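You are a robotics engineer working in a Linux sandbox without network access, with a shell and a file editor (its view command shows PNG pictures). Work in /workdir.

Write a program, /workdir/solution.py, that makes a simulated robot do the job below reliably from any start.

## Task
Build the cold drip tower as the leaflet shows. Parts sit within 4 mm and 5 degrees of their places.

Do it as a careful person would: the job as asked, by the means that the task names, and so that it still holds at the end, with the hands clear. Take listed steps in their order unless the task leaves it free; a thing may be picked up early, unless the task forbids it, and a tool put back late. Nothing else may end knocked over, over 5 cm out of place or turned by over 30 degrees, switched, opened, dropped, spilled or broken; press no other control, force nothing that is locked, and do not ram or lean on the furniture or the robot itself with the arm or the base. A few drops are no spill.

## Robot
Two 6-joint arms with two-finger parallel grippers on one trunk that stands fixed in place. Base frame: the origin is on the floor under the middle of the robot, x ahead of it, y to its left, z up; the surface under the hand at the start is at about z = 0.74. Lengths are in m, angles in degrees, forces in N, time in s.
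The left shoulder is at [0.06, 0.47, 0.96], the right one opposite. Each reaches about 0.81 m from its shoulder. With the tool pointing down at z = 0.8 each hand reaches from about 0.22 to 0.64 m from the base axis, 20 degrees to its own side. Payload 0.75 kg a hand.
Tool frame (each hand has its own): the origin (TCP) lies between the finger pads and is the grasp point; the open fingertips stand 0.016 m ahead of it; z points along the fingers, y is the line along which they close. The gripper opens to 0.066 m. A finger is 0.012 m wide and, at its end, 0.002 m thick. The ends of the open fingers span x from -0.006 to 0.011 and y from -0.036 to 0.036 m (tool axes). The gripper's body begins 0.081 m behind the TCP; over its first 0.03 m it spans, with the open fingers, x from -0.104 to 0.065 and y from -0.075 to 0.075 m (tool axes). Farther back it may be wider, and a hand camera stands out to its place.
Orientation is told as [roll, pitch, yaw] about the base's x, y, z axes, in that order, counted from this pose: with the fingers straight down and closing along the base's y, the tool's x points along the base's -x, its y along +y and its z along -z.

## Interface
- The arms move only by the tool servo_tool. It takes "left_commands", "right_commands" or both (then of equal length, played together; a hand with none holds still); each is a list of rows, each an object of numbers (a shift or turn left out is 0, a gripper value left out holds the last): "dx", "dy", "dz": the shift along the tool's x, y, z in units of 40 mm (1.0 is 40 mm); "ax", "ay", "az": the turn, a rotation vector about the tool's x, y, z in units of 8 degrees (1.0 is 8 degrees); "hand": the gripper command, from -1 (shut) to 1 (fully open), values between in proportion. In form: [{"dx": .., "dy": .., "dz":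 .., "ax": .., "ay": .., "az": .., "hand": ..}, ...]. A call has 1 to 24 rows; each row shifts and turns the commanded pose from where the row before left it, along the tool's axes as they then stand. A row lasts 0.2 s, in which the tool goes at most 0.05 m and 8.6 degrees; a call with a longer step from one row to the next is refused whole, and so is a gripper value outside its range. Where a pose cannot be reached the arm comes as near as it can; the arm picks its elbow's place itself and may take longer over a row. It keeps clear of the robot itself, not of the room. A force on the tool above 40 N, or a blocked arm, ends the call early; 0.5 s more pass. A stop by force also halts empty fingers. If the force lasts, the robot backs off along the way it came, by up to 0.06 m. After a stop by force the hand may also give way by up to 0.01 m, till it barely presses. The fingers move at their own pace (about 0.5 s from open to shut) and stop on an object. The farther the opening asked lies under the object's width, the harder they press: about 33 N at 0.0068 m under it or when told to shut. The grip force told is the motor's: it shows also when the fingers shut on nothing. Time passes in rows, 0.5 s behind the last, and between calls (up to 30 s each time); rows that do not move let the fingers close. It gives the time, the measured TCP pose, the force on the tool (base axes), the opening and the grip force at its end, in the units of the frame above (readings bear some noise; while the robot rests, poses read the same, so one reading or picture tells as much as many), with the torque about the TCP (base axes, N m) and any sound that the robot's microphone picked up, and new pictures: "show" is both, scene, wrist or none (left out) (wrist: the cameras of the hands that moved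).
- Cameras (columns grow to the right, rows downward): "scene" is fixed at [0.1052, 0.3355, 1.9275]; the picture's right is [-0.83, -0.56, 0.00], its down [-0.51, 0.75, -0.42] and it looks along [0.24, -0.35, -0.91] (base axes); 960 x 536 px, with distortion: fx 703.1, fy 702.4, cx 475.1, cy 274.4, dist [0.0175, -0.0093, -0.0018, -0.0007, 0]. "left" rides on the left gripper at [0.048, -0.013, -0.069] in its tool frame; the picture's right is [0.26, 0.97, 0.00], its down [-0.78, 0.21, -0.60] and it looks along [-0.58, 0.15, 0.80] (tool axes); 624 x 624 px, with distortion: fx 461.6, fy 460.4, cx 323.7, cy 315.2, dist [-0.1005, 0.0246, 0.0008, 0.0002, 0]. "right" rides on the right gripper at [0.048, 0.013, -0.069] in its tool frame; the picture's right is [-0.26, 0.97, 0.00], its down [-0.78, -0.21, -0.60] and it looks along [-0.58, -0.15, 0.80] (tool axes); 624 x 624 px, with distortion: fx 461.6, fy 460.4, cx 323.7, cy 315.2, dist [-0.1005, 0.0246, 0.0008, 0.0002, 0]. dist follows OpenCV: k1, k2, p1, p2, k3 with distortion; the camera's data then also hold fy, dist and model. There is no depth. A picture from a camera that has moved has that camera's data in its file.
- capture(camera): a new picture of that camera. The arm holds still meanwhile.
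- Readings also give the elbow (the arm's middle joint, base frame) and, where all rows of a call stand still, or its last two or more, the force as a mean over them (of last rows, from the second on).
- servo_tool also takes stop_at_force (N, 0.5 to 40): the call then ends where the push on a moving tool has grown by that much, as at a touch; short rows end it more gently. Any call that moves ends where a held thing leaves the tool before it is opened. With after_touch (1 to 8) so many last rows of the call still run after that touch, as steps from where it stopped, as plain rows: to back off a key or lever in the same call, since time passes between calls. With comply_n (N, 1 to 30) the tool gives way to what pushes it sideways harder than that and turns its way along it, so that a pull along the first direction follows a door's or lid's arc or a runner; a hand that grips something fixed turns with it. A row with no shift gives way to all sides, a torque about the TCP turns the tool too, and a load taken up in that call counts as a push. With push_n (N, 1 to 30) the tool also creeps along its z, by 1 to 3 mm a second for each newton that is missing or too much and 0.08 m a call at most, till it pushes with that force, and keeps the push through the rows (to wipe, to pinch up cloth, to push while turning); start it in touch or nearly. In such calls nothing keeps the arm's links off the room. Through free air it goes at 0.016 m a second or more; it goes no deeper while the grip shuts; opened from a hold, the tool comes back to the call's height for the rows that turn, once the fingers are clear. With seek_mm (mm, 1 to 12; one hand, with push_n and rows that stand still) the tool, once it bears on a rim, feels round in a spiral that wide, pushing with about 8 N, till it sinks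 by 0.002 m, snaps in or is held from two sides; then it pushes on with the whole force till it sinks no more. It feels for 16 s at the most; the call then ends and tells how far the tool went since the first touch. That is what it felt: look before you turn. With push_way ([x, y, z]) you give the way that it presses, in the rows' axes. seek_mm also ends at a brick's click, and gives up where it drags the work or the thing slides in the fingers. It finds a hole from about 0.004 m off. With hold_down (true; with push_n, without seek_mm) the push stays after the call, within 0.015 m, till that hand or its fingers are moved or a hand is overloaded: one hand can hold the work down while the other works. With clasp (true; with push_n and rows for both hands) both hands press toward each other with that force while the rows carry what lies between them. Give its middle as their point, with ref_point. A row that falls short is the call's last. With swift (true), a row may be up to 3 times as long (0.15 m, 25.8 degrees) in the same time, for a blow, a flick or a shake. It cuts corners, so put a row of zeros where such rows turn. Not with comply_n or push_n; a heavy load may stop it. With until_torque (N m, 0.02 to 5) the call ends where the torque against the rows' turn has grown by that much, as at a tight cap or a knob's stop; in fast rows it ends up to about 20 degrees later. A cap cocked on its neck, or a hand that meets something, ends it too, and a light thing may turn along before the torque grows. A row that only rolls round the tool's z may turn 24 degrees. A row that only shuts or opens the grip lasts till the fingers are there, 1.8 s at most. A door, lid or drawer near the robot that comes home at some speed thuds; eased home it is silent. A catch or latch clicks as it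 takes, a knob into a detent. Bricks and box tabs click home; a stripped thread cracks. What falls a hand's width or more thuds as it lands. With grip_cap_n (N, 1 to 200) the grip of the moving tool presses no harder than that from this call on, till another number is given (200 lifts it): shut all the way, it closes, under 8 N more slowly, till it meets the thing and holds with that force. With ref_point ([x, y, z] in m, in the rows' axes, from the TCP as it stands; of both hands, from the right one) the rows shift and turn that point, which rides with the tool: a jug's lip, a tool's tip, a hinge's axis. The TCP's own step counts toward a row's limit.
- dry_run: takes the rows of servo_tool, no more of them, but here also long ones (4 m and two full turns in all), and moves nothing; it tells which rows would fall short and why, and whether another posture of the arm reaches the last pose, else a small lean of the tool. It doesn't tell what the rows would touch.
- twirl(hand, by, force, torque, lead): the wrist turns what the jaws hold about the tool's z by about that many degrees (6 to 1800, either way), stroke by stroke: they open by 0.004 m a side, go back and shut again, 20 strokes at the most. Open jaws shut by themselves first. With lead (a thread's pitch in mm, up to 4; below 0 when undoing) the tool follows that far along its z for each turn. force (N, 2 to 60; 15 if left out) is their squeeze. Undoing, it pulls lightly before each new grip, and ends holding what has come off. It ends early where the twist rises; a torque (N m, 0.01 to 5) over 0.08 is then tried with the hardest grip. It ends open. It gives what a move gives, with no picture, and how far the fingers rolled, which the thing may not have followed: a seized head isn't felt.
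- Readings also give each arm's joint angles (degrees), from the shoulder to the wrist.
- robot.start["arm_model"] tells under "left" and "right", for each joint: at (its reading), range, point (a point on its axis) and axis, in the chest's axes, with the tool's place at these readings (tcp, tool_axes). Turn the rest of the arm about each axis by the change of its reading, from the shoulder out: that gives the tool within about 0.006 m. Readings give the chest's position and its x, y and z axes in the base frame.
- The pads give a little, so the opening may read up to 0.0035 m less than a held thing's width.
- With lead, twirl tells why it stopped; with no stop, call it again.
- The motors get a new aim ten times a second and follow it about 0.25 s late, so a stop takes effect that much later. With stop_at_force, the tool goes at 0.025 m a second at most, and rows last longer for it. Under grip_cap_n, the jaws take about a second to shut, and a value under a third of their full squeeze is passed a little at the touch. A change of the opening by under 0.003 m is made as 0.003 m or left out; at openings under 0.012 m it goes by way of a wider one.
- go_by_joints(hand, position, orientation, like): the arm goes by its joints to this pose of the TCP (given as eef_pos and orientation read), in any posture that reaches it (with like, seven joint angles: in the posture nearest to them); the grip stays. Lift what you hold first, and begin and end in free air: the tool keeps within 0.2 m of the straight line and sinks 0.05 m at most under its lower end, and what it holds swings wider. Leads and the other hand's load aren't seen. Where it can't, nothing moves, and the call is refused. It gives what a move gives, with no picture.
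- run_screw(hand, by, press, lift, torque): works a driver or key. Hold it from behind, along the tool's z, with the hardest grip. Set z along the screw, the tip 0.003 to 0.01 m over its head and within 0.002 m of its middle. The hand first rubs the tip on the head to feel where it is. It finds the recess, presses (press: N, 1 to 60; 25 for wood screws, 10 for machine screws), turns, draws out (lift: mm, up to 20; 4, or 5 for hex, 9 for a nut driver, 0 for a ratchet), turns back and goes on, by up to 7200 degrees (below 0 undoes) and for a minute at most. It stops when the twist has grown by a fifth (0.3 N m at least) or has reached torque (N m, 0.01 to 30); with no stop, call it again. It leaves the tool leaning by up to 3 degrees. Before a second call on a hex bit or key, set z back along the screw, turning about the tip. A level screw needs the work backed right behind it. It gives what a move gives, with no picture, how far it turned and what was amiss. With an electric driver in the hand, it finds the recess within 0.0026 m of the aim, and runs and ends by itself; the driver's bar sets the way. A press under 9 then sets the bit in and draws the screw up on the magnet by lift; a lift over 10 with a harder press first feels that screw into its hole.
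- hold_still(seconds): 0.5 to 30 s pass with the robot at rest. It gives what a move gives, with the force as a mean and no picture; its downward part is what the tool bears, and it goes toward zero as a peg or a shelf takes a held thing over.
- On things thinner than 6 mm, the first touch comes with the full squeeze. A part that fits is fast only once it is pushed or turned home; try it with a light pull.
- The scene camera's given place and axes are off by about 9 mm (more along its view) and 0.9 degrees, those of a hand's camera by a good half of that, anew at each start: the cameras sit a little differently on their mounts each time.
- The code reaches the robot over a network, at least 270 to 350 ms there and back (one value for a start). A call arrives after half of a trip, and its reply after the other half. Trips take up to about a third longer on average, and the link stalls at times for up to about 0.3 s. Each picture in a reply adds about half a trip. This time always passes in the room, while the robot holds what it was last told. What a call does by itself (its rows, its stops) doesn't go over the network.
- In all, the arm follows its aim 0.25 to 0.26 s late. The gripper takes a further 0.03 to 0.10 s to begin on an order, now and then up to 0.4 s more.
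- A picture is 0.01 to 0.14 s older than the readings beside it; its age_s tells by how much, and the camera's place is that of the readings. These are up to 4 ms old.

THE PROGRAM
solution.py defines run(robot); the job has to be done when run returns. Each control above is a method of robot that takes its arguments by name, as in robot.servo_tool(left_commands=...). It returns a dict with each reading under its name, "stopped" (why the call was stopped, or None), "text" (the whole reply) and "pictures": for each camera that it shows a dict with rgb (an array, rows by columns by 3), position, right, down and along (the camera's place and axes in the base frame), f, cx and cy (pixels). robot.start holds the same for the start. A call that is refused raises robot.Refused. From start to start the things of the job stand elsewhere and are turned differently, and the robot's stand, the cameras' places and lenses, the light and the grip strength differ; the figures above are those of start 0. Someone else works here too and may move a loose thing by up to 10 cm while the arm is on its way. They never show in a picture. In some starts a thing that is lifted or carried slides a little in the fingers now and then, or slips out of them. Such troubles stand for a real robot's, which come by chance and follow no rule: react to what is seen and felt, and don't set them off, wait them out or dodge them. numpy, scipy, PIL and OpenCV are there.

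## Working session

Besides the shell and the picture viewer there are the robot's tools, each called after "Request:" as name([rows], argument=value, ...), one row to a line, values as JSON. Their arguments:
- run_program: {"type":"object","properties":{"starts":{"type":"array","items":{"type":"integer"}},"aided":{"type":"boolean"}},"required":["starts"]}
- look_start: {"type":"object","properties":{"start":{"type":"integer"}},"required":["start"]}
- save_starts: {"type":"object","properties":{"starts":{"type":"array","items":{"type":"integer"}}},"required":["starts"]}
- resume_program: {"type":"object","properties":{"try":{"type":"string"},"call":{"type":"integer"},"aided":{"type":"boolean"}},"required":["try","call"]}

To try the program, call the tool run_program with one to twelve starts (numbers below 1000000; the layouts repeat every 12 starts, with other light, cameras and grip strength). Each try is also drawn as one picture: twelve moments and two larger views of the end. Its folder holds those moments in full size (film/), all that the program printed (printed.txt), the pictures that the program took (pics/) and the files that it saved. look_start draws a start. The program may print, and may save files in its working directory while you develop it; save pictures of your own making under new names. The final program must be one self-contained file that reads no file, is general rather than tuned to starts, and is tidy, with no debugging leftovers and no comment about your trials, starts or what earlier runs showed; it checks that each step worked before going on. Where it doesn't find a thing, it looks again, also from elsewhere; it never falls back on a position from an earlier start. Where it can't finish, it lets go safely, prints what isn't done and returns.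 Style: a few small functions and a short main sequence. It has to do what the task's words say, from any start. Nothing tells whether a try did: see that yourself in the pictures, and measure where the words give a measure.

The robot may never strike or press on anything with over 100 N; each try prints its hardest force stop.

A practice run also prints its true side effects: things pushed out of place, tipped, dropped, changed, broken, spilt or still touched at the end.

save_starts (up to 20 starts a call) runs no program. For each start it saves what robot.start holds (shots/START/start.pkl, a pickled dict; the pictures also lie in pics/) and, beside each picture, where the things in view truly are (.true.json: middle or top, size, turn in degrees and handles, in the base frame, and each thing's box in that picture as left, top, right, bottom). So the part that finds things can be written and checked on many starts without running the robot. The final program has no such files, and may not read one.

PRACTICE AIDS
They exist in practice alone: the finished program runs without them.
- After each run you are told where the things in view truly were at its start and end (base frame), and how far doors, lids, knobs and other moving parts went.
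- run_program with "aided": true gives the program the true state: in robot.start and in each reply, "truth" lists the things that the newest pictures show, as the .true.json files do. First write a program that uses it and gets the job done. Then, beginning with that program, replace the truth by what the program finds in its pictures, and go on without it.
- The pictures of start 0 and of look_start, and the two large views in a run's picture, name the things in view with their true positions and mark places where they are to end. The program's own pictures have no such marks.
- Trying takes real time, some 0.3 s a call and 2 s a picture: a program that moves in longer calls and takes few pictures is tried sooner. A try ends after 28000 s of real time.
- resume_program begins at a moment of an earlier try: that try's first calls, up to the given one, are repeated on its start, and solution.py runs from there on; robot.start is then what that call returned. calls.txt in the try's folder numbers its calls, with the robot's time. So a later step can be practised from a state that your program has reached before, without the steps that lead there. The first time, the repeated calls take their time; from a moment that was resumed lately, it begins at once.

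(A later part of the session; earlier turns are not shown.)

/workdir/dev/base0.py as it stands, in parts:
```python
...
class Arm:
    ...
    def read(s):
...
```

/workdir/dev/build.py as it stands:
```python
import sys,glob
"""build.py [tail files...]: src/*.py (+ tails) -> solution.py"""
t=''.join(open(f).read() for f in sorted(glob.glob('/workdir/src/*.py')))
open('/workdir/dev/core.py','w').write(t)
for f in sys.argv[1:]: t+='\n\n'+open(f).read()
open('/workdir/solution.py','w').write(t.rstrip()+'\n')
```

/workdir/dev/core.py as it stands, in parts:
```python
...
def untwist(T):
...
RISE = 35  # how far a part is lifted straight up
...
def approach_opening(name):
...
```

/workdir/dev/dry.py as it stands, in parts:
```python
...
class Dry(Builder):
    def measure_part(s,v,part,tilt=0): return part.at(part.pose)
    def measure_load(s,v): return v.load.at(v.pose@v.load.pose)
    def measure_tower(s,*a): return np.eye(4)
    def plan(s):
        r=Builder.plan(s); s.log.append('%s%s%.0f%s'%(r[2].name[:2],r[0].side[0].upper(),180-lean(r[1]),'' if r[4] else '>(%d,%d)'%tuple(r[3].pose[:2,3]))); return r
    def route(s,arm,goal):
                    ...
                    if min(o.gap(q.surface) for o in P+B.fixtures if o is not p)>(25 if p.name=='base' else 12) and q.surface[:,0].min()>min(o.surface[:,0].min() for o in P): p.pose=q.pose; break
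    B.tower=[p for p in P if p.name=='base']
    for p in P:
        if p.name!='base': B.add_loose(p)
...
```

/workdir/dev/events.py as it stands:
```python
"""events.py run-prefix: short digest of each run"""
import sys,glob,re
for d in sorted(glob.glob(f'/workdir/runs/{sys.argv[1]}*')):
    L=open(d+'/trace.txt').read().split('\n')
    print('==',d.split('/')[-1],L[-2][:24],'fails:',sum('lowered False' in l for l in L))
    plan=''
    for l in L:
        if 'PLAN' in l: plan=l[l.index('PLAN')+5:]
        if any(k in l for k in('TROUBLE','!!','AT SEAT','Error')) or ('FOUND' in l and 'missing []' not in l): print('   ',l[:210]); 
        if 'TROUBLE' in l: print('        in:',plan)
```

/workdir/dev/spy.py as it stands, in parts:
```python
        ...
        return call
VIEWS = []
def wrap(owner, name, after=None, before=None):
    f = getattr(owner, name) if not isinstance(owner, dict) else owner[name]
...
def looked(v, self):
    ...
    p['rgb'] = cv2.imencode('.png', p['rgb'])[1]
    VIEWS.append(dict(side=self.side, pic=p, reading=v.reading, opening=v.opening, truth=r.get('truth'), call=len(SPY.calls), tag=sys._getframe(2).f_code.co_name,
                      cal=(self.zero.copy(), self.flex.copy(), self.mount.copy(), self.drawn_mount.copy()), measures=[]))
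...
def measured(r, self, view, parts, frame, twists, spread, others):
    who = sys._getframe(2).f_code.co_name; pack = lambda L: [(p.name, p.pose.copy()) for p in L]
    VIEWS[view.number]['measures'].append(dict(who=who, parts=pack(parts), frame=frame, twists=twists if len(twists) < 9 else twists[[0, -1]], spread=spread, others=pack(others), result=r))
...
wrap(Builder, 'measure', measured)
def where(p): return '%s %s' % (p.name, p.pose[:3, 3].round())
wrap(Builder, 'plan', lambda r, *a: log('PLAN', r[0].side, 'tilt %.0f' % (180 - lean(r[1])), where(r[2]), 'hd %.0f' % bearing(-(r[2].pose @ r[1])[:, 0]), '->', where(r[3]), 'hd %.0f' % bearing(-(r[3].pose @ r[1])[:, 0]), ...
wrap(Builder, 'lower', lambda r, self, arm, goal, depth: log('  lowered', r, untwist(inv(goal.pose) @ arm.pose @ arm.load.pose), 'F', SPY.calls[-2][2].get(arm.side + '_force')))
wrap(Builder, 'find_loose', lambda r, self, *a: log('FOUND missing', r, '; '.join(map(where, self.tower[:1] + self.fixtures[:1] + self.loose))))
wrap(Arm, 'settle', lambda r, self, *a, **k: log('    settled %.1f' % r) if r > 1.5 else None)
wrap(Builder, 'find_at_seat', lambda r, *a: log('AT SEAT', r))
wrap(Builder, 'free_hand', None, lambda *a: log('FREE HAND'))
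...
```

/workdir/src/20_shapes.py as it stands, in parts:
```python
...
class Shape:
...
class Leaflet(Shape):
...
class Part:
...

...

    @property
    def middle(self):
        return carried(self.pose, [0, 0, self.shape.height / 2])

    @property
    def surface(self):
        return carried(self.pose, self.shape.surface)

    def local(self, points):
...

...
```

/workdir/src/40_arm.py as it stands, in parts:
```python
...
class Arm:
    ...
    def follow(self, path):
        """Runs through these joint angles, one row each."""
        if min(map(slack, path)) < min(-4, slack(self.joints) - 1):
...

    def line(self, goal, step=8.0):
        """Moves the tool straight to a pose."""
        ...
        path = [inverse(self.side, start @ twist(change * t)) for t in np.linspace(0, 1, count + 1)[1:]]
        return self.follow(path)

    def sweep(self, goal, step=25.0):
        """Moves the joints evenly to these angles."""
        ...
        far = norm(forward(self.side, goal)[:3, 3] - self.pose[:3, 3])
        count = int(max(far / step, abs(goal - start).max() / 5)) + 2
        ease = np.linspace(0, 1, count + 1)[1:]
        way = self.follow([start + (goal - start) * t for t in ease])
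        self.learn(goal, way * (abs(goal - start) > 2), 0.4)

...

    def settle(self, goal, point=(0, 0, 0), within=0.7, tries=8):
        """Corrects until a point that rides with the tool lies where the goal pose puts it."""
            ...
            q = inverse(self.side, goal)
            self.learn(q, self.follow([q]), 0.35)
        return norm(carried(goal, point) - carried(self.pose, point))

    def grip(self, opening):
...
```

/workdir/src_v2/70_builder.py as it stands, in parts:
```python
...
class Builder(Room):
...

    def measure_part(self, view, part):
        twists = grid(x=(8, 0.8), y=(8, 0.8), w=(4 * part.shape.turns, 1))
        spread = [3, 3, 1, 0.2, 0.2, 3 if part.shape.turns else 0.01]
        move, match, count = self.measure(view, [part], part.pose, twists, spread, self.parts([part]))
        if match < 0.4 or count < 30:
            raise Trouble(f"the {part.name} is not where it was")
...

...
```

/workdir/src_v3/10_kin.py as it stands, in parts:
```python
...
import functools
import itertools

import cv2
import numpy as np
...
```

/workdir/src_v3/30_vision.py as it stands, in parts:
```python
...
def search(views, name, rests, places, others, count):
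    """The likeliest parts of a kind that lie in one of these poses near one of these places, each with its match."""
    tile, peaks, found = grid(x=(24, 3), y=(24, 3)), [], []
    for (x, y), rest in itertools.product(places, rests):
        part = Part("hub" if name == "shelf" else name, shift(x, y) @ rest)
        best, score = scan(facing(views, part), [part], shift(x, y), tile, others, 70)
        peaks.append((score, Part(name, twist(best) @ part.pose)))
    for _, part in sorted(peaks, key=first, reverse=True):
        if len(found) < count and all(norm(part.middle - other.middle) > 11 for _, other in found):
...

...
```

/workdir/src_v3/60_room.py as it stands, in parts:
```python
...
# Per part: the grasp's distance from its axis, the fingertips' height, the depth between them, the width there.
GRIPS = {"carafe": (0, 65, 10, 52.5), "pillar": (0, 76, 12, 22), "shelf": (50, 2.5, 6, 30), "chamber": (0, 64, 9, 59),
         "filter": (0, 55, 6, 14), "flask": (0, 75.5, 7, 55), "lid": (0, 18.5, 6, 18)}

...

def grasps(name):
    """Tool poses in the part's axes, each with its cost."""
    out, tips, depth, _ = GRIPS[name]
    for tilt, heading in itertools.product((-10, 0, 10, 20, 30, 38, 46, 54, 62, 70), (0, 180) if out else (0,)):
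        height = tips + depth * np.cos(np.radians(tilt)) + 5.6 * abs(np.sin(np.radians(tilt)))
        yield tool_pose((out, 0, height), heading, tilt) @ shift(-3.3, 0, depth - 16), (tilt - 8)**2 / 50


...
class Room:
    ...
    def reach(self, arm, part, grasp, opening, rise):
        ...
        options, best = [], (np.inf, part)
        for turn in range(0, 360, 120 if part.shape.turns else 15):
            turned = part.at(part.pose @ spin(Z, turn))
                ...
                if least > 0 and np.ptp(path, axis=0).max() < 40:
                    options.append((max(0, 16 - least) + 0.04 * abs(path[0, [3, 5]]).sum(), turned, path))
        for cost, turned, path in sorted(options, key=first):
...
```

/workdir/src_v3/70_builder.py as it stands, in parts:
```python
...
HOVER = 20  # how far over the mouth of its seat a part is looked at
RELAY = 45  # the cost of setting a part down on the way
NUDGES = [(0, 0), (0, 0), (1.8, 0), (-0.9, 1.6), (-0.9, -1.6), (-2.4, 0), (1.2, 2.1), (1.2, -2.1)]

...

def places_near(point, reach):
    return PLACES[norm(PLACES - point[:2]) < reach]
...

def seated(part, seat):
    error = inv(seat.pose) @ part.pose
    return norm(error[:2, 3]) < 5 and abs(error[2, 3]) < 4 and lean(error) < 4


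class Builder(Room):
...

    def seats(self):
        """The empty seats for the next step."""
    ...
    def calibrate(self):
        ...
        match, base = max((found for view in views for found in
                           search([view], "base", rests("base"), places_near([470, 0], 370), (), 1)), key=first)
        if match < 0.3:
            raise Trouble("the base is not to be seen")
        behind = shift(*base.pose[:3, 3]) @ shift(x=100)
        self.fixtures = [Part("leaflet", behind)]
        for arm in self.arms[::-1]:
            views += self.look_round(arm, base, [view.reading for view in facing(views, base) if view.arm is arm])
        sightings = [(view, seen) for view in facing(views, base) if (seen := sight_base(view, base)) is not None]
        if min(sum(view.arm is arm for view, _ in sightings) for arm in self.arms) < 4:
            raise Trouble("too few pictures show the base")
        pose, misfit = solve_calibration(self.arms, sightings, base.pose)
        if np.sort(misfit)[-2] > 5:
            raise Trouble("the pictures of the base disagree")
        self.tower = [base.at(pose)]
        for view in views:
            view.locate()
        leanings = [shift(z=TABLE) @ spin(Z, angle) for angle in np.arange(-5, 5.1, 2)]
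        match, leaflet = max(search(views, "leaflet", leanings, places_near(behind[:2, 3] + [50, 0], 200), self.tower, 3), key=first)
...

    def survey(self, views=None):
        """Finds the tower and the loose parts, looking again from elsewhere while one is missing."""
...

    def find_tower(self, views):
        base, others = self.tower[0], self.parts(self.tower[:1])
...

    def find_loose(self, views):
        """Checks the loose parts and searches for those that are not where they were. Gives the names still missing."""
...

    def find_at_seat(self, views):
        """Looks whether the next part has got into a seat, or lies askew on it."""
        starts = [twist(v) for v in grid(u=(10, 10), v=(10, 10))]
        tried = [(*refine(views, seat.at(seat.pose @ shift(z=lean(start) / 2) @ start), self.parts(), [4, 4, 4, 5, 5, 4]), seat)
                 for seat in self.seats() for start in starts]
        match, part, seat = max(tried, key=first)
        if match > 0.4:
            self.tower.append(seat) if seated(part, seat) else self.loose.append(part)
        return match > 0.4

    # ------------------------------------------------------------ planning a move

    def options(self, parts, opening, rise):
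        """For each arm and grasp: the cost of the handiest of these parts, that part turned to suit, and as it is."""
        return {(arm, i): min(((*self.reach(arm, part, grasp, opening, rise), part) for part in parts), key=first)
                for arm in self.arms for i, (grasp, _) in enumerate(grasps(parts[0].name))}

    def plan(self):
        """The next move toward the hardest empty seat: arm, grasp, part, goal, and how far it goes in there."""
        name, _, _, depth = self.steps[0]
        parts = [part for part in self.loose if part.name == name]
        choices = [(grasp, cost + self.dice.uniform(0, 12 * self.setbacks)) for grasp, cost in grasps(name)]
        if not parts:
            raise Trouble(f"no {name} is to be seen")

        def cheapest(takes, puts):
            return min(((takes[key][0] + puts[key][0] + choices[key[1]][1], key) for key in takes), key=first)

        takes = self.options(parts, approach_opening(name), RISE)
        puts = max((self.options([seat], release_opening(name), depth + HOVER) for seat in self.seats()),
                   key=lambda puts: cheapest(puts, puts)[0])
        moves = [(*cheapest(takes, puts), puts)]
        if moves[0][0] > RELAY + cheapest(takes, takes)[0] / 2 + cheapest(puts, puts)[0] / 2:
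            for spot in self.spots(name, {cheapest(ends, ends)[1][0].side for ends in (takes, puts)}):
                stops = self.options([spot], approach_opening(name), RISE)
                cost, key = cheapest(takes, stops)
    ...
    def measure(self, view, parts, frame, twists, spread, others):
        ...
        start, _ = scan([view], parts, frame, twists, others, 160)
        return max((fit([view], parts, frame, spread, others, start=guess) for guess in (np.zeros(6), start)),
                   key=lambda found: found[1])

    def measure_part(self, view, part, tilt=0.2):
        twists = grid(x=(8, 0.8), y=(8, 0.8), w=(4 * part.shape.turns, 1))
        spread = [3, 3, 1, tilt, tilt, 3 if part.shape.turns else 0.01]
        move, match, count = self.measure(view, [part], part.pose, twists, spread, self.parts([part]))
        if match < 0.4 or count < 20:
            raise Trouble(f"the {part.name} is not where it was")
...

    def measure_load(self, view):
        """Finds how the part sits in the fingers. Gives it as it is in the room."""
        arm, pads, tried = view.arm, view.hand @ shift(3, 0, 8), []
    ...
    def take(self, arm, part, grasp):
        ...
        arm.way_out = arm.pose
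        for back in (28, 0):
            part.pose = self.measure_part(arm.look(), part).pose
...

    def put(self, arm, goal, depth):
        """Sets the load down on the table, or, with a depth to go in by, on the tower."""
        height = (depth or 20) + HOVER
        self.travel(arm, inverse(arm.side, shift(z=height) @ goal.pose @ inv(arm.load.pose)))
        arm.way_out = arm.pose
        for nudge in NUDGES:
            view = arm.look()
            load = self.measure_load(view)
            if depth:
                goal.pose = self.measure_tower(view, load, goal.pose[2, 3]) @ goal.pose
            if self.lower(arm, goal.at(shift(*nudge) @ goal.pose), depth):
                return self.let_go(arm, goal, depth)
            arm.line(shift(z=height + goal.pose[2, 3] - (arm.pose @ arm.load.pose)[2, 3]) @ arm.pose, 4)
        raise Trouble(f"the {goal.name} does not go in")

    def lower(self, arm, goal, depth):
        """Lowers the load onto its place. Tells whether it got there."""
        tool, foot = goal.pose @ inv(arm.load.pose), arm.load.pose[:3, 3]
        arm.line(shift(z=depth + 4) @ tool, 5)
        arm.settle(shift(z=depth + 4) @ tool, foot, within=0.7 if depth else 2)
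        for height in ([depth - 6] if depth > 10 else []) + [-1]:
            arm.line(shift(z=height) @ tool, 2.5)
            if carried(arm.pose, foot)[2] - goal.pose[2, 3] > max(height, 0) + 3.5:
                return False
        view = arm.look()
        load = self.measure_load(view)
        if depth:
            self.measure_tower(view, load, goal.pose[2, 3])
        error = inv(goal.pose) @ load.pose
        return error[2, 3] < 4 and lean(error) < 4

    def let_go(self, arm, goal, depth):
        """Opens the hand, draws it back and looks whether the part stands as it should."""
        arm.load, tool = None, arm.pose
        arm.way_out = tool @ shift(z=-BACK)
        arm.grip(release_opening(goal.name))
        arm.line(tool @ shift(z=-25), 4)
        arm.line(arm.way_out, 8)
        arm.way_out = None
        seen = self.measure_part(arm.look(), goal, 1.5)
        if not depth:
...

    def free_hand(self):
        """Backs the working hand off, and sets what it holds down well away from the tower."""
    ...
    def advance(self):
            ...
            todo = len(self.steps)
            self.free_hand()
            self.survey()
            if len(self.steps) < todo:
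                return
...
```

```bash
cd /workdir && python3 - <<'E'
def edit(p, pairs):
    t=open(p).read()
    for a,b in pairs:
        assert t.count(a)==1,(p,a,t.count(a))
        t=t.replace(a,b)
    open(p,'w').write(t)

edit('src/10_kin.py',[("import itertools\n","import itertools\nfrom collections import Counter\n")])
edit('src/20_shapes.py',[('''    @property
    def surface(self):
        return carried(self.pose, self.shape.surface)
''','''    @property
    def surface(self):
        return carried(self.pose, self.shape.surface)

    @property
    def fallen(self):
        return lean(self.pose) > 30
''')])
edit('src/30_vision.py',[('''    tile, peaks, found = grid(x=(24, 3), y=(24, 3)), [], []
    for (x, y), rest in itertools.product(places, rests):
        part = Part("hub" if name == "shelf" else name, shift(x, y) @ rest)
        best, score = scan(facing(views, part), [part], shift(x, y), tile, others, 70)
        peaks.append((score, Part(name, twist(best) @ part.pose)))
''','''    peaks, found = [], []
    for rest in rests:
        tile = grid(x=(24, 3), y=(24, 3), w=(5 * Part(name, rest).fallen, 5))
        for x, y in places:
            part = Part("hub" if name == "shelf" else name, shift(x, y) @ rest)
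            best, score = scan(facing(views, part), [part], shift(x, y), tile, others, 70)
            peaks.append((score, Part(name, shift(x, y) @ twist(best) @ rest)))
''')])
edit('src/40_arm.py',[("within=0.7, tries=8):","within=0.8, tries=6):"),
 ("            self.learn(q, self.follow([q]), 0.35)\n        return norm(carried(goal, point) - carried(self.pose, point))\n","            self.learn(q, self.follow([q]), 0.35)\n"),
 ("        return self.follow(path)\n","        self.follow(path)\n"),
 ('''    def sweep(self, goal, step=25.0):''','''    def sweep(self, goal):'''),
 ('''        count = int(max(far / step, abs(goal - start).max() / 5)) + 2
        ease = np.linspace(0, 1, count + 1)[1:]
        way = self.follow([start + (goal - start) * t for t in ease])
''','''        way = self.follow(np.linspace(start, goal, int(max(far / 25, abs(goal - start).max() / 5)) + 3)[1:])
'''),
 ("    def line(self, goal, step=8.0):","    def line(self, goal, step):"),
 ('"""Runs through these joint angles, one row each."""','"""Runs through these joint angles, one row each. Gives the directions in which the joints last moved."""'),
])
edit('src/60_room.py',[('''GRIPS = {"carafe": (0, 65, 10, 52.5), "pillar": (0, 76, 12, 22), "shelf": (50, 2.5, 6, 30), "chamber": (0, 64, 9, 59),
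         "filter": (0, 55, 6, 14), "flask": (0, 75.5, 7, 55), "lid": (0, 18.5, 6, 18)}''',
'''GRIPS = {"carafe": (0, 63, 10, 52.5), "pillar": (0, 76, 12, 22), "shelf": (50, 2.5, 6, 30), "chamber": (0, 48, 12, 58),
         "filter": (0, 53.5, 6, 14), "flask": (0, 75.5, 7, 55), "lid": (0, 18, 6, 18)}'''),
('''def grasps(name):
    """Tool poses in the part's axes, each with its cost."""
    out, tips, depth, _ = GRIPS[name]
    for tilt, heading in itertools.product((-10, 0, 10, 20, 30, 38, 46, 54, 62, 70), (0, 180) if out else (0,)):
        height = tips + depth * np.cos(np.radians(tilt)) + 5.6 * abs(np.sin(np.radians(tilt)))
        yield tool_pose((out, 0, height), heading, tilt) @ shift(-3.3, 0, depth - 16), (tilt - 8)**2 / 50
''','''def grasps(part):
    """Tool poses in the part's axes, each with its cost. The table leaves less depth for a part that lies."""
    out, tips, depth, width = GRIPS[part.name]
    tilts, best = (-10, 0, 10, 20, 30, 38, 46, 54, 62, 70), 8
    if part.fallen:
        tilts, best, depth = (*tilts[3:], 78), 58, min(depth, width / 4)
    for tilt, heading in itertools.product(tilts, (0, 180) if out else (0,)):
        height = tips + depth * np.cos(np.radians(tilt)) + 5.6 * abs(np.sin(np.radians(tilt)))
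        yield tool_pose((out, 0, height), heading, tilt) @ shift(-3.3, 0, depth - 16), (tilt - best)**2 / (20 if out else 50)
'''),
("        for turn in range(0, 360, 120 if part.shape.turns else 15):","        for turn in range(0, 360, 360 if part.fallen else 120 if part.shape.turns else 15):"),
("options.append((max(0, 16 - least) + 0.04","options.append((max(0, 16 - least)**2 / 6 + 0.04"),
])
t=open('src/70_builder.py').read()
a=t.index("NUDGES = "); b=t.index("def places_near")
t=t[:a]+'''NUDGES = [spin(Z, 137.5 * k)[:2, 0] * 1.2 * np.sqrt(k) for k in (0, *range(10))]  # aims of the tries at a seat
SIDE_LEANS = {"carafe": (90,), "pillar": (90,), "chamber": (90,), "filter": (105.6,), "flask": (50, 90, 116)}


def standing(name):
    """The poses in which a part stands on the table or in the rack."""
    return [shift(z=TABLE + z) for z in ((12, 0) if name == "pillar" else (0,))]


def lying(name):
    """The poses in which a part lies on its side, with its x axis down."""
    for tilt, heading in itertools.product(SIDE_LEANS.get(name, ()), range(0, 360, 15)):
        part = Part(name, spin(Z, heading) @ spin(Y, tilt))
        yield shift(*-part.middle[:2], TABLE - part.surface[:, 2].min()) @ part.pose


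'''+t[b:]
a=t.index("    def survey(self"); b=t.index("    def find_tower")
t=t[:a]+'''    def survey(self, views):
        """Finds the tower, checks the loose parts, and searches for those that are not where they were."""
        self.find_tower(views)
        self.loose = [part for part in self.loose if not facing(views, part) or refine(views, part, self.parts([part]))[0] > 0.45]
        if self.steps[0][0] in self.missing:
            self.find_at_seat(views)
        for rests in (standing, lying):
            self.find_loose(views, rests)
        if self.missing and self.setbacks < 3:
            raise Trouble("not to be seen: " + ", ".join(self.missing))

'''+t[b:]
a=t.index("    def find_loose"); b=t.index("    # ------------------------------------------------------------ planning")
t=t[:a]+'''    def find_at_seat(self, views):
        """Looks whether the next part has got into a seat, or lies askew on it."""
        starts = [twist(v) for v in grid(u=(10, 10), v=(10, 10))]
        tried = [(*refine(views, seat.at(seat.pose @ shift(z=lean(start) / 2) @ start), self.parts(), [4, 4, 4, 5, 5, 4]), seat)
                 for seat in self.seats() for start in starts]
        match, part, seat = max(tried, key=first)
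        if match > 0.38:
            self.tower.append(seat) if seated(part, seat) else self.loose.append(part)

    def find_loose(self, views, rests):
        """Searches the table for the missing parts, and takes a closer look at doubtful finds."""
        rated = [found for name, count in self.missing.items() for found in
                 search(views, name, rests(name), PLACES, self.tower + self.loose, 2 * count + 3)]
        for match, part in sorted(rated, key=first, reverse=True):
            inside = carried(part.pose, part.shape.surface * [0.7, 0.7, 1])
            if match > 0.3 and part.name in self.missing and all(other.gap(inside) > 1 for other in self.tower + self.loose):
                if match < 0.62:
                    arm = min(self.arms, key=lambda arm: norm(SHOULDER[arm.side] - part.middle))
                    close = self.look_at(arm, part.middle, (280, 340, 420), (0, -12, 10, 20, 30))
                    match, part = refine(close, part, self.parts())
                if match > 0.42:
                    self.add_loose(part)

    def add_loose(self, part):
        self.loose.append(part)
        if part.pose[2, 3] > TABLE + 10 and not part.fallen:
            self.fixtures.append(Part("board", part.pose))
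        points = np.vstack([part.surface, self.tower[0].surface])[:, :2]
        self.near_corner, self.far_corner = np.minimum(self.near_corner, points.min(0)), np.maximum(self.far_corner, points.max(0))

'''+t[b:]
open('src/70_builder.py','w').write(t)
edit('src/70_builder.py',[
('''    def seats(self):''','''    @property
    def missing(self):
        """How many parts of each kind have not been found."""
        return Counter(step[0] for step in self.steps) - Counter(part.name for part in self.loose)

    def seats(self):'''),
('rests("base")','standing("base")'),
('''    def options(self, parts, opening, rise):
        """For each arm and grasp: the cost of the handiest of these parts, that part turned to suit, and as it is."""
        return {(arm, i): min(((*self.reach(arm, part, grasp, opening, rise), part) for part in parts), key=first)
                for arm in self.arms for i, (grasp, _) in enumerate(grasps(parts[0].name))}

''',''),
('''        parts = [part for part in self.loose if part.name == name]
        choices = [(grasp, cost + self.dice.uniform(0, 12 * self.setbacks)) for grasp, cost in grasps(name)]
        if not parts:
            raise Trouble(f"no {name} is to be seen")

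''','''        parts = [part for part in self.loose if part.name == name]
        parts = [part for part in parts if part.fallen] or parts
        if not parts:
            raise Trouble(f"no {name} is to be seen")
        choices = [(grasp, cost + self.dice.uniform(0, 12 * self.setbacks)) for grasp, cost in grasps(parts[0])]

        def options(among, opening, rise):
            """For each arm and grasp: the cost of the handiest part, that part turned to suit, and as it is."""
            return {(arm, i): min(((*self.reach(arm, part, grasp, opening, rise), part) for part in among), key=first)
                    for arm in self.arms for i, (grasp, _) in enumerate(choices)}

'''),
("takes = self.options(parts,","takes = options(parts,"),
("max((self.options([seat]","max((options([seat]"),
("stops = self.options([spot]","stops = options([spot]"),
('''    def measure_part(self, view, part, tilt=0.2):
        twists = grid(x=(8, 0.8), y=(8, 0.8), w=(4 * part.shape.turns, 1))
        spread = [3, 3, 1, tilt, tilt, 3 if part.shape.turns else 0.01]
        move, match, count = self.measure(view, [part], part.pose, twists, spread, self.parts([part]))
''','''    def measure_part(self, view, part):
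        turns = part.shape.turns or part.fallen
        twists, spread = grid(x=(8, 0.8), y=(8, 0.8), w=(4 * turns, 1)), [3, 3, 1, 0.3, 0.3, 3 if turns else 0.01]
        move, match, count = self.measure(view, [part], shift(*part.middle), twists, spread, self.parts([part]))
'''),
('''        return max((fit([view], parts, frame, spread, others, start=guess) for guess in (np.zeros(6), start)),
                   key=lambda found: found[1])
''','''        near, far = (fit([view], parts, frame, spread, others, start=guess) for guess in (np.zeros(6), start))
        return far if far[1] > near[1] + 0.03 else near
'''),
('''    def measure_load(self, view):
        """Finds how the part sits in the fingers. Gives it as it is in the room."""''',
'''    def measure_load(self, view):
        """Finds how the part sits in the fingers, and tells whether it was to be seen there."""'''),
('''        if match < 0.3:
            raise Trouble(f"the {part.name} is not to be seen in the hand")
        arm.load = part.at(inv(view.hand) @ part.pose)
        return part

    def measure_tower(self, view, load, height):
        """Sets the tower where this picture shows it at a height. Gives its shift."""
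        frame = self.tower[0].pose @ shift(z=height - TABLE)
        twists = grid(x=(4, 0.8), y=(4, 0.8), w=(2, 1))
        move, match, count = self.measure(view, self.tower, frame, twists, [1, 1, 0.6, 0.1, 0.1, 0.6], self.loose + [load])
        if match < 0.3 and count > 60:
            raise Trouble("the tower is not where it was")
        level = upright(move @ frame, height) @ inv(frame)
        self.move_tower(level)
        return level
''','''        if match > 0.3:
            arm.load = part.at(inv(view.hand) @ part.pose)
        return match > 0.3

    def measure_fit(self, view, seat):
        """Measures the load and the tower in one picture. Gives the seat as the load has to be aimed at it."""
        if not self.measure_load(view):
            raise Trouble(f"the {seat.name} is not to be seen in the hand")
        load, height = seat.at(view.hand @ view.arm.load.pose), seat.pose[2, 3]
        frame, twists = self.tower[0].pose @ shift(z=height - TABLE), grid(x=(4, 0.8), y=(4, 0.8), w=(2, 1))
        move, match, count = self.measure(view, self.tower, frame, twists, [1, 1, 0.6, 0.1, 0.1, 0.6], self.loose + [load])
        if match < 0.3 and count > 60:
            raise Trouble("the tower is not where it was")
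        level = upright(move @ frame, height) @ inv(frame)
        self.move_tower(level)
        seat.pose = level @ seat.pose
        return shift(*PARALLAX * spin(Z, bearing(view.hand[:, 0]))[:2, 0]) @ seat.pose
'''),
("RELAY = 45 ","PARALLAX = 1.0  # how much nearer than it is a held part looks, compared with the tower\nRELAY = 45 "),
("        for back in (28, 0):","        for back in (38, 0):"),
])
t=open('src/70_builder.py').read()
a=t.index("    def put(self"); b=t.index("    def free_hand")
t=t[:a]+'''    def put(self, arm, goal, depth):
        """Sets the load down on the table, or, with a depth to go in by, on the tower."""
        height = (depth or 20) + HOVER
        self.travel(arm, inverse(arm.side, shift(z=height) @ goal.pose @ inv(arm.load.pose)))
        arm.way_out = arm.pose
        if not depth:
            self.measure_load(arm.look())
            self.lower(arm, goal.pose, 0)
            return self.add_loose(goal.at(upright(self.let_go(arm, goal).pose, TABLE)))
        for nudge in NUDGES:
            aim = shift(*nudge) @ self.measure_fit(arm.look(), goal)
            if self.lower(arm, aim, depth) and sits(self.measure_fit(arm.look(), goal), arm.pose @ arm.load.pose, 3):
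                break
            arm.line(shift(z=height + goal.pose[2, 3] - (arm.pose @ arm.load.pose)[2, 3]) @ arm.pose, 4)
        else:
            raise Trouble(f"the {goal.name} does not go in")
        if not sits(goal.pose, self.let_go(arm, goal).pose, 4):
            raise Trouble(f"the {goal.name} does not sit right")
        self.tower.append(min(self.seats(), key=lambda seat: norm(seat.middle - goal.middle)))

    def lower(self, arm, aim, depth):
        """Lowers the load to a pose that it goes into by this depth. Tells whether it got there."""
        tool, foot = aim @ inv(arm.load.pose), arm.load.pose[:3, 3]
        arm.line(shift(z=depth + 5) @ tool, 5)
        arm.settle(shift(z=depth + 5) @ tool, foot, within=0.8 if depth else 2)
        for height in ([depth - 6] if depth > 10 else []) + [0.3]:
            arm.line(shift(z=height) @ tool, 2.5)
            if carried(arm.pose, foot)[2] - aim[2, 3] > height + 3.5:
                return False
        return True

    def let_go(self, arm, goal):
        """Opens the hand and draws it back. Gives the part as it is seen then."""
        arm.load, tool = None, arm.pose
        arm.way_out = tool @ shift(z=-BACK)
        arm.grip(release_opening(goal.name))
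        arm.line(tool @ shift(z=-25), 4)
        arm.line(arm.way_out, 8)
        arm.way_out = None
        return self.measure_part(arm.look(), goal)

'''+t[b:]
open('src/70_builder.py','w').write(t)
edit('src/70_builder.py',[
('''def seated(part, seat):
    error = inv(seat.pose) @ part.pose
    return norm(error[:2, 3]) < 5 and abs(error[2, 3]) < 4 and lean(error) < 4
''','''def sits(seat, pose, play):
    """Whether a pose is level, at the seat's height and within this distance of it."""
    error = inv(seat) @ pose
    return norm(error[:2, 3]) < play and abs(error[2, 3]) < 4 and lean(error) < 4
'''),
("if seated(part, seat) else","if sits(seat.pose, part.pose, 4) else"),
('''            self.free_hand()
            self.survey()
''','''            self.free_hand()
            self.survey(self.overview())
'''),
])
E
sed -n '/def advance/,$p' src/70_builder.py; cat dev/desc.py | head -30
```

```text
    def advance(self):
        """Does the next step, after getting its bearings if need be."""
        if not self.tower:
            self.survey(self.calibrate())
        elif self.setbacks:
            todo = len(self.steps)
            self.free_hand()
            self.survey(self.overview())
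            if len(self.steps) < todo:
                return
        for _ in range(4):
            arm, grasp, part, goal, depth = self.plan()
            self.take(arm, part, grasp)
            self.put(arm, goal, depth)
            if depth:
                return
        raise Trouble(f"the {part.name} does not get nearer to the tower")


def run(robot):
    builder = Builder(robot)
    while builder.steps and builder.setbacks < 7:
        try:
            builder.advance()
            builder.setbacks = 0
        except Trouble as trouble:
            print(f"Setback: {trouble}.")
            builder.setbacks += 1
    for last_move in (builder.free_hand, builder.park):
        try:
            last_move()
        except Trouble as trouble:
            print(f"Setback: {trouble}.")
    print("Not built in: " + ", ".join(step[0] for step in builder.steps) if builder.steps else "The tower is built.")
from lib import *
import os,collections
def reading(r,side):
    T=shift(*np.array(r[side+'_eef_pos'])*1000); T[:3,:3]=Rotation.from_euler('xyz',r[side+'_orientation'],degrees=True).as_matrix()@DOWN
    return inverse(side,T)
for run in sys.argv[1:]:
    V,calls=pickle.load(open(f'/workdir/runs/{run}/log.pkl','rb'))[:2]
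    for i,d in enumerate(V[:-1]):
        ms=d['measures']
        if d['tag']=='put' and ms[-1]['who']=='measure_tower':
            L=max(ms[:-1],key=lambda m:m['result'][1]); T=ms[-1]; name=L['parts'][0][0]; side=d['side']; arm=FakeArm(side,d['cal'])
            hand=forward(side,arm.true_joints(d['reading'])); load_=inv(hand)@L['result'][0]@L['parts'][0][1]
            tower=upright(T['result'][0]@T['frame'],T['frame'][2,3]); foot=(hand@load_)[:3,3]
            seat=min((carried(tower,c) for c in (CORNERS if name=='pillar' else MIDDLE)),key=lambda s:norm(s-foot))
            h=spin(Z,-bearing(-hand[:,0]))[:3,:3]; out=[]
            for k in range(d['call'],V[i+1]['call']-1):
                e=h@((forward(side,arm.true_joints(reading(calls[k][2],side)))@load_)[:3,3]-seat); out.append('%.1f,%.1f,%.0f'%tuple(e))
            print(run[-2:],side[0],name[:4],' | '.join(out))
```

```bash
cd /workdir && python3 - <<'E'
def edit(p, pairs):
    t=open(p).read()
    for a,b in pairs:
        assert t.count(a)==1,(p,a,t.count(a))
        t=t.replace(a,b)
    open(p,'w').write(t)
edit('dev/spy.py',[
("tag=sys._getframe(2).f_code.co_name,","tag=TAG.pop() if TAG else sys._getframe(2).f_code.co_name,"),
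("VIEWS = []\n","VIEWS = []; TAG = []\n"),
("who = sys._getframe(2).f_code.co_name;","who = sys._getframe(2).f_code.co_name.replace('measure_fit', 'measure_tower');"),
("wrap(Builder, 'lower', lambda r, self, arm, goal, depth: log('  lowered', r, untwist(inv(goal.pose) @ arm.pose @ arm.load.pose), 'F', SPY.calls[-2][2].get(arm.side + '_force')))",
 "wrap(Builder, 'lower', lambda r, self, arm, aim, depth: (log('  lowered', r, untwist(inv(aim) @ arm.pose @ arm.load.pose), 'F', SPY.calls[-1][2].get(arm.side + '_force')), r and depth and TAG.append('lower')))\n"
 "wrap(globals(), 'sits', lambda r, seat, pose, play: log('  sits' if r else '  NOT SITTING', play, untwist(inv(seat) @ pose)))"),
("wrap(Builder, 'find_loose', lambda r, self, *a: log('FOUND missing', r, '; '.join(map(where, self.tower[:1] + self.fixtures[:1] + self.loose))))",
 "wrap(Builder, 'find_loose', lambda r, self, views, rests: (rests is lying or self.missing) and log('FOUND', rests.__name__, 'missing', list(self.missing.elements()), '; '.join(map(where, self.tower[:1] + self.fixtures[:1] + self.loose))))\n"
 "wrap(globals(), 'refine', lambda r, views, *a: sys._getframe(2).f_code.co_name in ('find_loose',) and log('  close look', where(r[1]), '%.2f' % r[0], len(views)))"),
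("wrap(Arm, 'settle', lambda r, self, *a, **k: log('    settled %.1f' % r) if r > 1.5 else None)\n",""),
("lambda r, *a: log('AT SEAT', r))","lambda r, self, *a: log('AT SEAT', len(self.tower), list(self.missing.elements())))"),
("def where(p): return '%s %s' % (p.name, p.pose[:3, 3].round())","def where(p): return '%s %s%s' % (p.name, p.pose[:3, 3].round(), ' LYING %.0f %.0f' % (lean(p.pose), bearing(p.pose[:, 2])) if p.fallen else '')"),
])
edit('dev/dry.py',[
("def measure_part(s,v,part,tilt=0)","def measure_part(s,v,part)"),
("def measure_load(s,v): return v.load.at(v.pose@v.load.pose)","def measure_load(s,v): return True"),
("def measure_tower(s,*a): return np.eye(4)","def measure_fit(s,v,seat): return seat.pose"),
("    B.tower=[p for p in P if p.name=='base']\n","""    if s>=120:
        for k in rng.choice([k for k,p in enumerate(P) if p.name in SIDE_LEANS and (p.name!='pillar' or rng.random()<.3)],3,replace=False):
            p=P[k]; L=list(lying(p.name))
            for _ in range(200):
                q=p.at(shift(*(p.pose[:2,3]+spin(Z,rng.uniform(0,360))[:2,0]*rng.uniform(30,160)))@L[rng.integers(len(L))])
                if min(o.gap(q.surface) for o in P+B.fixtures if o is not p)>(30 if p.name=='pillar' else 10) and q.surface[:,0].min()>230: p.pose=q.pose; break
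    B.tower=[p for p in P if p.name=='base']
"""),
("s.log.append('%s%s%.0f%s'%(r[2].name[:2],","s.log.append('%s%s%.0f%s'%(r[2].name[:2]+('*%.0f@%.0f(%d,%d)'%(lean(r[2].pose),bearing(r[2].pose[:,2]),*r[2].middle[:2]) if r[2].fallen else ''),"),
])
edit('dev/events.py',[("'FOUND' in l and 'missing []' not in l","'FOUND' in l and 'missing []' not in l) or ('NOT SITTING' in l")])
E
python3 dev/build.py dev/spy.py; cd dev; export OMP_NUM_THREADS=1; (timeout 560 python3 dry.py 0 6 > ../v/d1.txt 2>&1 & timeout 560 python3 dry.py 6 12 > ../v/d2.txt 2>&1; wait); cat ../v/d1.txt ../v/d2.txt
```

```text
0 OK [ 539. -124.] 74s lean 12 top 1185 dist 32 caR10 piL10>(341,-46) piR20 piL38 piL10>(341,-46) piR10 shR10 chR20 fiR20 piL10>(341,33) piR30 piL46 piL20>(341,-6) piR10 shL10>(381,13) shR10 flR30 liR30
1 OK [405. -64.] 72s lean 13 top 1251 dist 23 caR0 piL30 piL30 piL10 shL10 [route 3s 2] chR20 fiR10 piL38 piL38 piL10 shL20 [route 2s 2] flR20 liR20
2 OK [ 470. -183.] 88s lean 11 top 1178 dist 31 caR10 piR38 piL10>(318,-7) piR10 piL10>(318,-7) piR10 shR0 chR10 fiR10 piL46 piL20>(318,-7) piR10 piL30>(358,-7) piR10 shL0>(358,-27) shR10 flR10 liR20
3 OK [484.  28.] 54s lean 15 top 1190 dist 21 caL20 piL20 piL10 piL30 [route 2s 4] shL10 chR30 fiL30 piL30 piL30 piL10 shL20 flR46 liR46 [route 2s 3]
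4 OK [524. -29.] 47s lean 14 top 1220 dist 25 caR20 piL46 piL20 piL38 shL20 chR30 fiR30 piL54 piL30 piL46 shR30 flR38 liR46
5 OK [ 488. -114.] 82s lean 12 top 1193 dist 34 caR10 piL10>(359,-34) piR10 piL10>(359,-34) piR10 piL30 shR10 chR10 fiR10 piL10>(339,5) piR20 piL38 piL20>(339,5) piR10 shL0>(339,-14) shR10 flR20 liR30
6 OK [422. -74.] 64s lean 16 top 1191 dist 22 caR10 piL30 piL38 piL10 shL10 chR10 fiR10 piL46 piL38 piL20 shL30 flR20 liR20
7 OK [464.  20.] 55s lean 16 top 1196 dist 21 caL10 piL30 piL20 [route 2s 4] piL10 shL10 chR30 fiR30 piL38 piL20 piL10 shL20 [route 2s 2] flR38 liR46
8 OK [499.  26.] 57s lean 14 top 1200 dist 22 caR30 piL30 piL20 piL10 shL10 chR30 fiR38 piL38 piL30 piL10 shL20 flL38 liR46
9 OK [500.  -8.] 47s lean 12 top 1186 dist 22 caR20 piL38 [route 2s 3] piL30 piL10 shL10 chL30 fiR30 piL46 piL38 piL20 shL30 flR38 liR46
10 OK [473.  31.] 63s lean 17 top 1200 dist 24 caR20 piL30 piL10 piL20 shL0 chR30 fiR38 piL30 piL30 piL10 shL10 flR46 [route 2s 4] liL38
11 OK [ 449. -112.] 69s lean 12 top 1175 dist 30 caR10 piL20 piR38 piL10>(316,-58) piR10 shR10 chR0 fiR10 piL10>(316,1) piR20 piL30 piL20>(316,1) piR10 [route 2s 3] shL38 flR20 liR30
```

```bash
cd /workdir/dev; export OMP_NUM_THREADS=1; (timeout 570 python3 dry.py 120 126 > ../v/d1.txt 2>&1 & timeout 570 python3 dry.py 126 132 > ../v/d2.txt 2>&1; wait); cat ../v/d1.txt ../v/d2.txt | sed -E 's/ (ca|pi|sh|ch|fi|fl|li)[LR]-?[0-9]+( |$)/ /g; s/ (ca|pi|sh|ch|fi|fl|li)[LR]-?[0-9]+( |$)/ /g'
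```

```text
120 FAIL [511. -83.] 34s lean 91 top 1073 dist 17 pi*90@135(639,312)L54 piL10>(367,61) !!the chamber is out of reach !!the chamber is out of reach !!the chamber is out of reach
121 FAIL [ 368. -105.] 4s lean 0 top 1071 dist 7 !!the carafe is out of reach !!the carafe is out of reach !!the carafe is out of reach
122 OK [ 492. -226.] 64s lean 95 top 1334 dist 31 ca*90@0(338,-252)R54 pi*90@15(509,242)L78>(270,112) piL10>(310,52) fiR10 piL10>(350,-7) piL20>(350,-7) fl*50@105(297,-354)R46 
123 FAIL [466. -11.] 8s lean 1 top 1071 dist 9 !!the pillar is out of reach !!the pillar is out of reach !!the pillar is out of reach
124 FAIL [554.  34.] 7s lean 11 top 1071 dist 10 !!the pillar is out of reach !!the pillar is out of reach !!the pillar is out of reach
125 FAIL [503. -36.] 3s lean 0 top 1071 dist 7 !!the carafe is out of reach !!the carafe is out of reach !!the carafe is out of reach
126 FAIL [509. -71.] 5s lean 92 top 1071 dist 10 ca*90@-120(353,-462)R70 !!the pillar is out of reach !!the pillar is out of reach !!the pillar is out of reach
127 FAIL [511.  39.] 46s lean 90 top 1085 dist 17 ca*90@120(372,-57)R70 shL10 [route 8s 2] !!the filter is out of reach !!the filter is out of reach !!the filter is out of reach
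128 FAIL [465. -28.] 40s lean 102 top 1085 dist 19 ca*90@45(409,-248)R70 shL10 ch*90@-135(340,-317)R78 !!the filter is out of reach !!the filter is out of reach !!the filter is out of reach
129 FAIL [461.  26.] 24s lean 8 top 1128 dist 14 piL20 !!the chamber is out of reach !!the chamber is out of reach !!the chamber is out of reach
130 FAIL [431.  44.] 21s lean 97 top 1072 dist 16 ca*90@-90(316,-130)R70 pi*90@135(623,426)L46 !!the chamber is out of reach !!the chamber is out of reach !!the chamber is out of reach
131 FAIL [ 407. -168.] 5s lean 1 top 1071 dist 9 !!the pillar is out of reach !!the pillar is out of reach !!the pillar is out of reach
```

```bash
cd /workdir/dev; cat > ly1.py <<'E'
from dry import *
import dry
B=Dry(None); dry.B=B; B.near_corner=np.array([250,-550.]); B.far_corner=np.array([720,400.])
for name,tl in (('chamber',90),('pillar',90),('filter',105.6),('flask',116)):
  for xy in ((330,-250),(480,-300),(620,-400),(650,-250),(450,-60)):
    row=[]
    for hd in range(-180,180,30):
        p=Part(name,spin(Z,hd)@spin(Y,tl)); p=p.at(shift(*(xy-p.middle[:2]),TABLE-p.surface[:,2].min())@p.pose)
        ok=[180-lean(g) for g,c in grasps(p) if min(B.reach(a,p,g,approach_opening(name),RISE)[0] for a in B.arms)<np.inf]
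        row.append('%2.0f-%2.0f'%(min(ok),max(ok)) if ok else '  .  ')
    print(name,xy,' '.join(row))
  for xy in ((330,-250),(480,-300),(330,-400),(350,-60)):
    q=Part(name,shift(*xy,TABLE)); print('   upright',xy,[round(180-lean(g)) for g,c in grasps(p) if B.reach(B.arms[0],q,g,approach_opening(name),RISE)[0]<np.inf])
E
OMP_NUM_THREADS=1 python3 ly1.py
```

```text
chamber (330, -250)   .     .   54-78 38-78 38-78 38-78 38-78 46-78 46-78 38-78 54-78   .  
chamber (480, -300) 38-78   .   38-78 38-78 38-78 54-78 62-78 70-78 62-78 46-78 38-78 38-78
chamber (620, -400)   .   38-78 38-78 46-78   .     .     .     .     .   70-78 38-78 38-78
chamber (650, -250) 38-78 38-54 38-78   .     .     .     .     .     .     .     .   38-78
chamber (450, -60) 38-78 38-70 38-70 38-78 38-78 78-78   .     .     .   38-70 78-78 38-78
   upright (330, -250) [20, 30, 38, 46, 54, 62, 70, 78]
   upright (480, -300) [20, 30, 38, 46, 54, 62, 70, 78]
   upright (330, -400) [20, 30, 38, 46, 54]
   upright (350, -60) [20, 30, 38, 46, 54, 62, 70, 78]
pillar (330, -250)   .     .   54-78 46-78 46-78 46-78 46-78 46-78 46-78 46-78 54-78   .  
pillar (480, -300) 46-78   .   46-78 46-78 46-78 54-78 70-78 70-78 62-78 46-78 46-78 46-78
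pillar (620, -400)   .   46-78 46-78 46-78   .     .     .     .     .   70-78 46-78 46-78
pillar (650, -250) 46-78 54-54 46-78   .     .     .     .     .     .     .     .   46-78
pillar (450, -60) 46-78 46-70 46-70 46-78 46-78 78-78   .     .     .   46-70 78-78 46-78
   upright (330, -250) [20, 30, 38, 46, 54, 62, 70, 78]
   upright (480, -300) [20, 30, 38, 46, 54, 62, 70, 78]
   upright (330, -400) [20, 30, 38, 46, 54, 62]
   upright (350, -60) [20, 30, 38, 46, 54, 62, 70, 78]
filter (330, -250)   .     .     .   62-78 62-78 62-78 62-78 62-78 62-78 62-78 78-78   .  
filter (480, -300) 62-78   .   62-78 62-78 62-78 70-78   .     .   78-78 62-78 62-78 62-78
filter (620, -400)   .   62-78 62-78 62-78   .     .     .     .     .     .   62-78 62-78
filter (650, -250) 62-78 70-70 62-78   .     .     .     .     .     .     .     .   62-78
filter (450, -60) 62-78 62-78 62-78 62-78 62-78   .     .     .     .   62-78   .   62-78
   upright (330, -250) [20, 30, 38, 46, 54, 62, 70, 78]
   upright (480, -300) [20, 30, 38, 46, 54, 62, 70, 78]
   upright (330, -400) [20, 30, 38, 46, 54]
   upright (350, -60) [20, 30, 38, 46, 54, 62, 70, 78]
flask (330, -250)   .     .     .   62-78 62-78 62-78 62-78 78-78 70-78 62-78   .     .  
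flask (480, -300) 62-78 78-78 62-78 62-78 62-78   .     .     .     .   70-78 62-78 62-78
flask (620, -400) 70-70 62-78 62-78 70-78   .     .     .     .     .     .   62-78 62-78
flask (650, -250) 62-78 62-78 62-78   .     .     .     .     .     .     .     .   62-78
flask (450, -60) 78-78 62-78 62-78 62-78 62-78   .     .     .     .   62-78 62-78 62-78
   upright (330, -250) [20, 30, 38, 46, 54, 62, 70, 78]
   upright (480, -300) [20, 30, 38, 46, 54, 62, 70, 78]
   upright (330, -400) [20, 30, 38, 46, 54, 62]
   upright (350, -60) [20, 30, 38, 46, 54, 62, 70, 78]
```

```bash
cd /workdir && python3 dev/build.py dev/spy.py && python3 -m pyflakes dev/core.py 2>/dev/null
```

```text
(no output)
```

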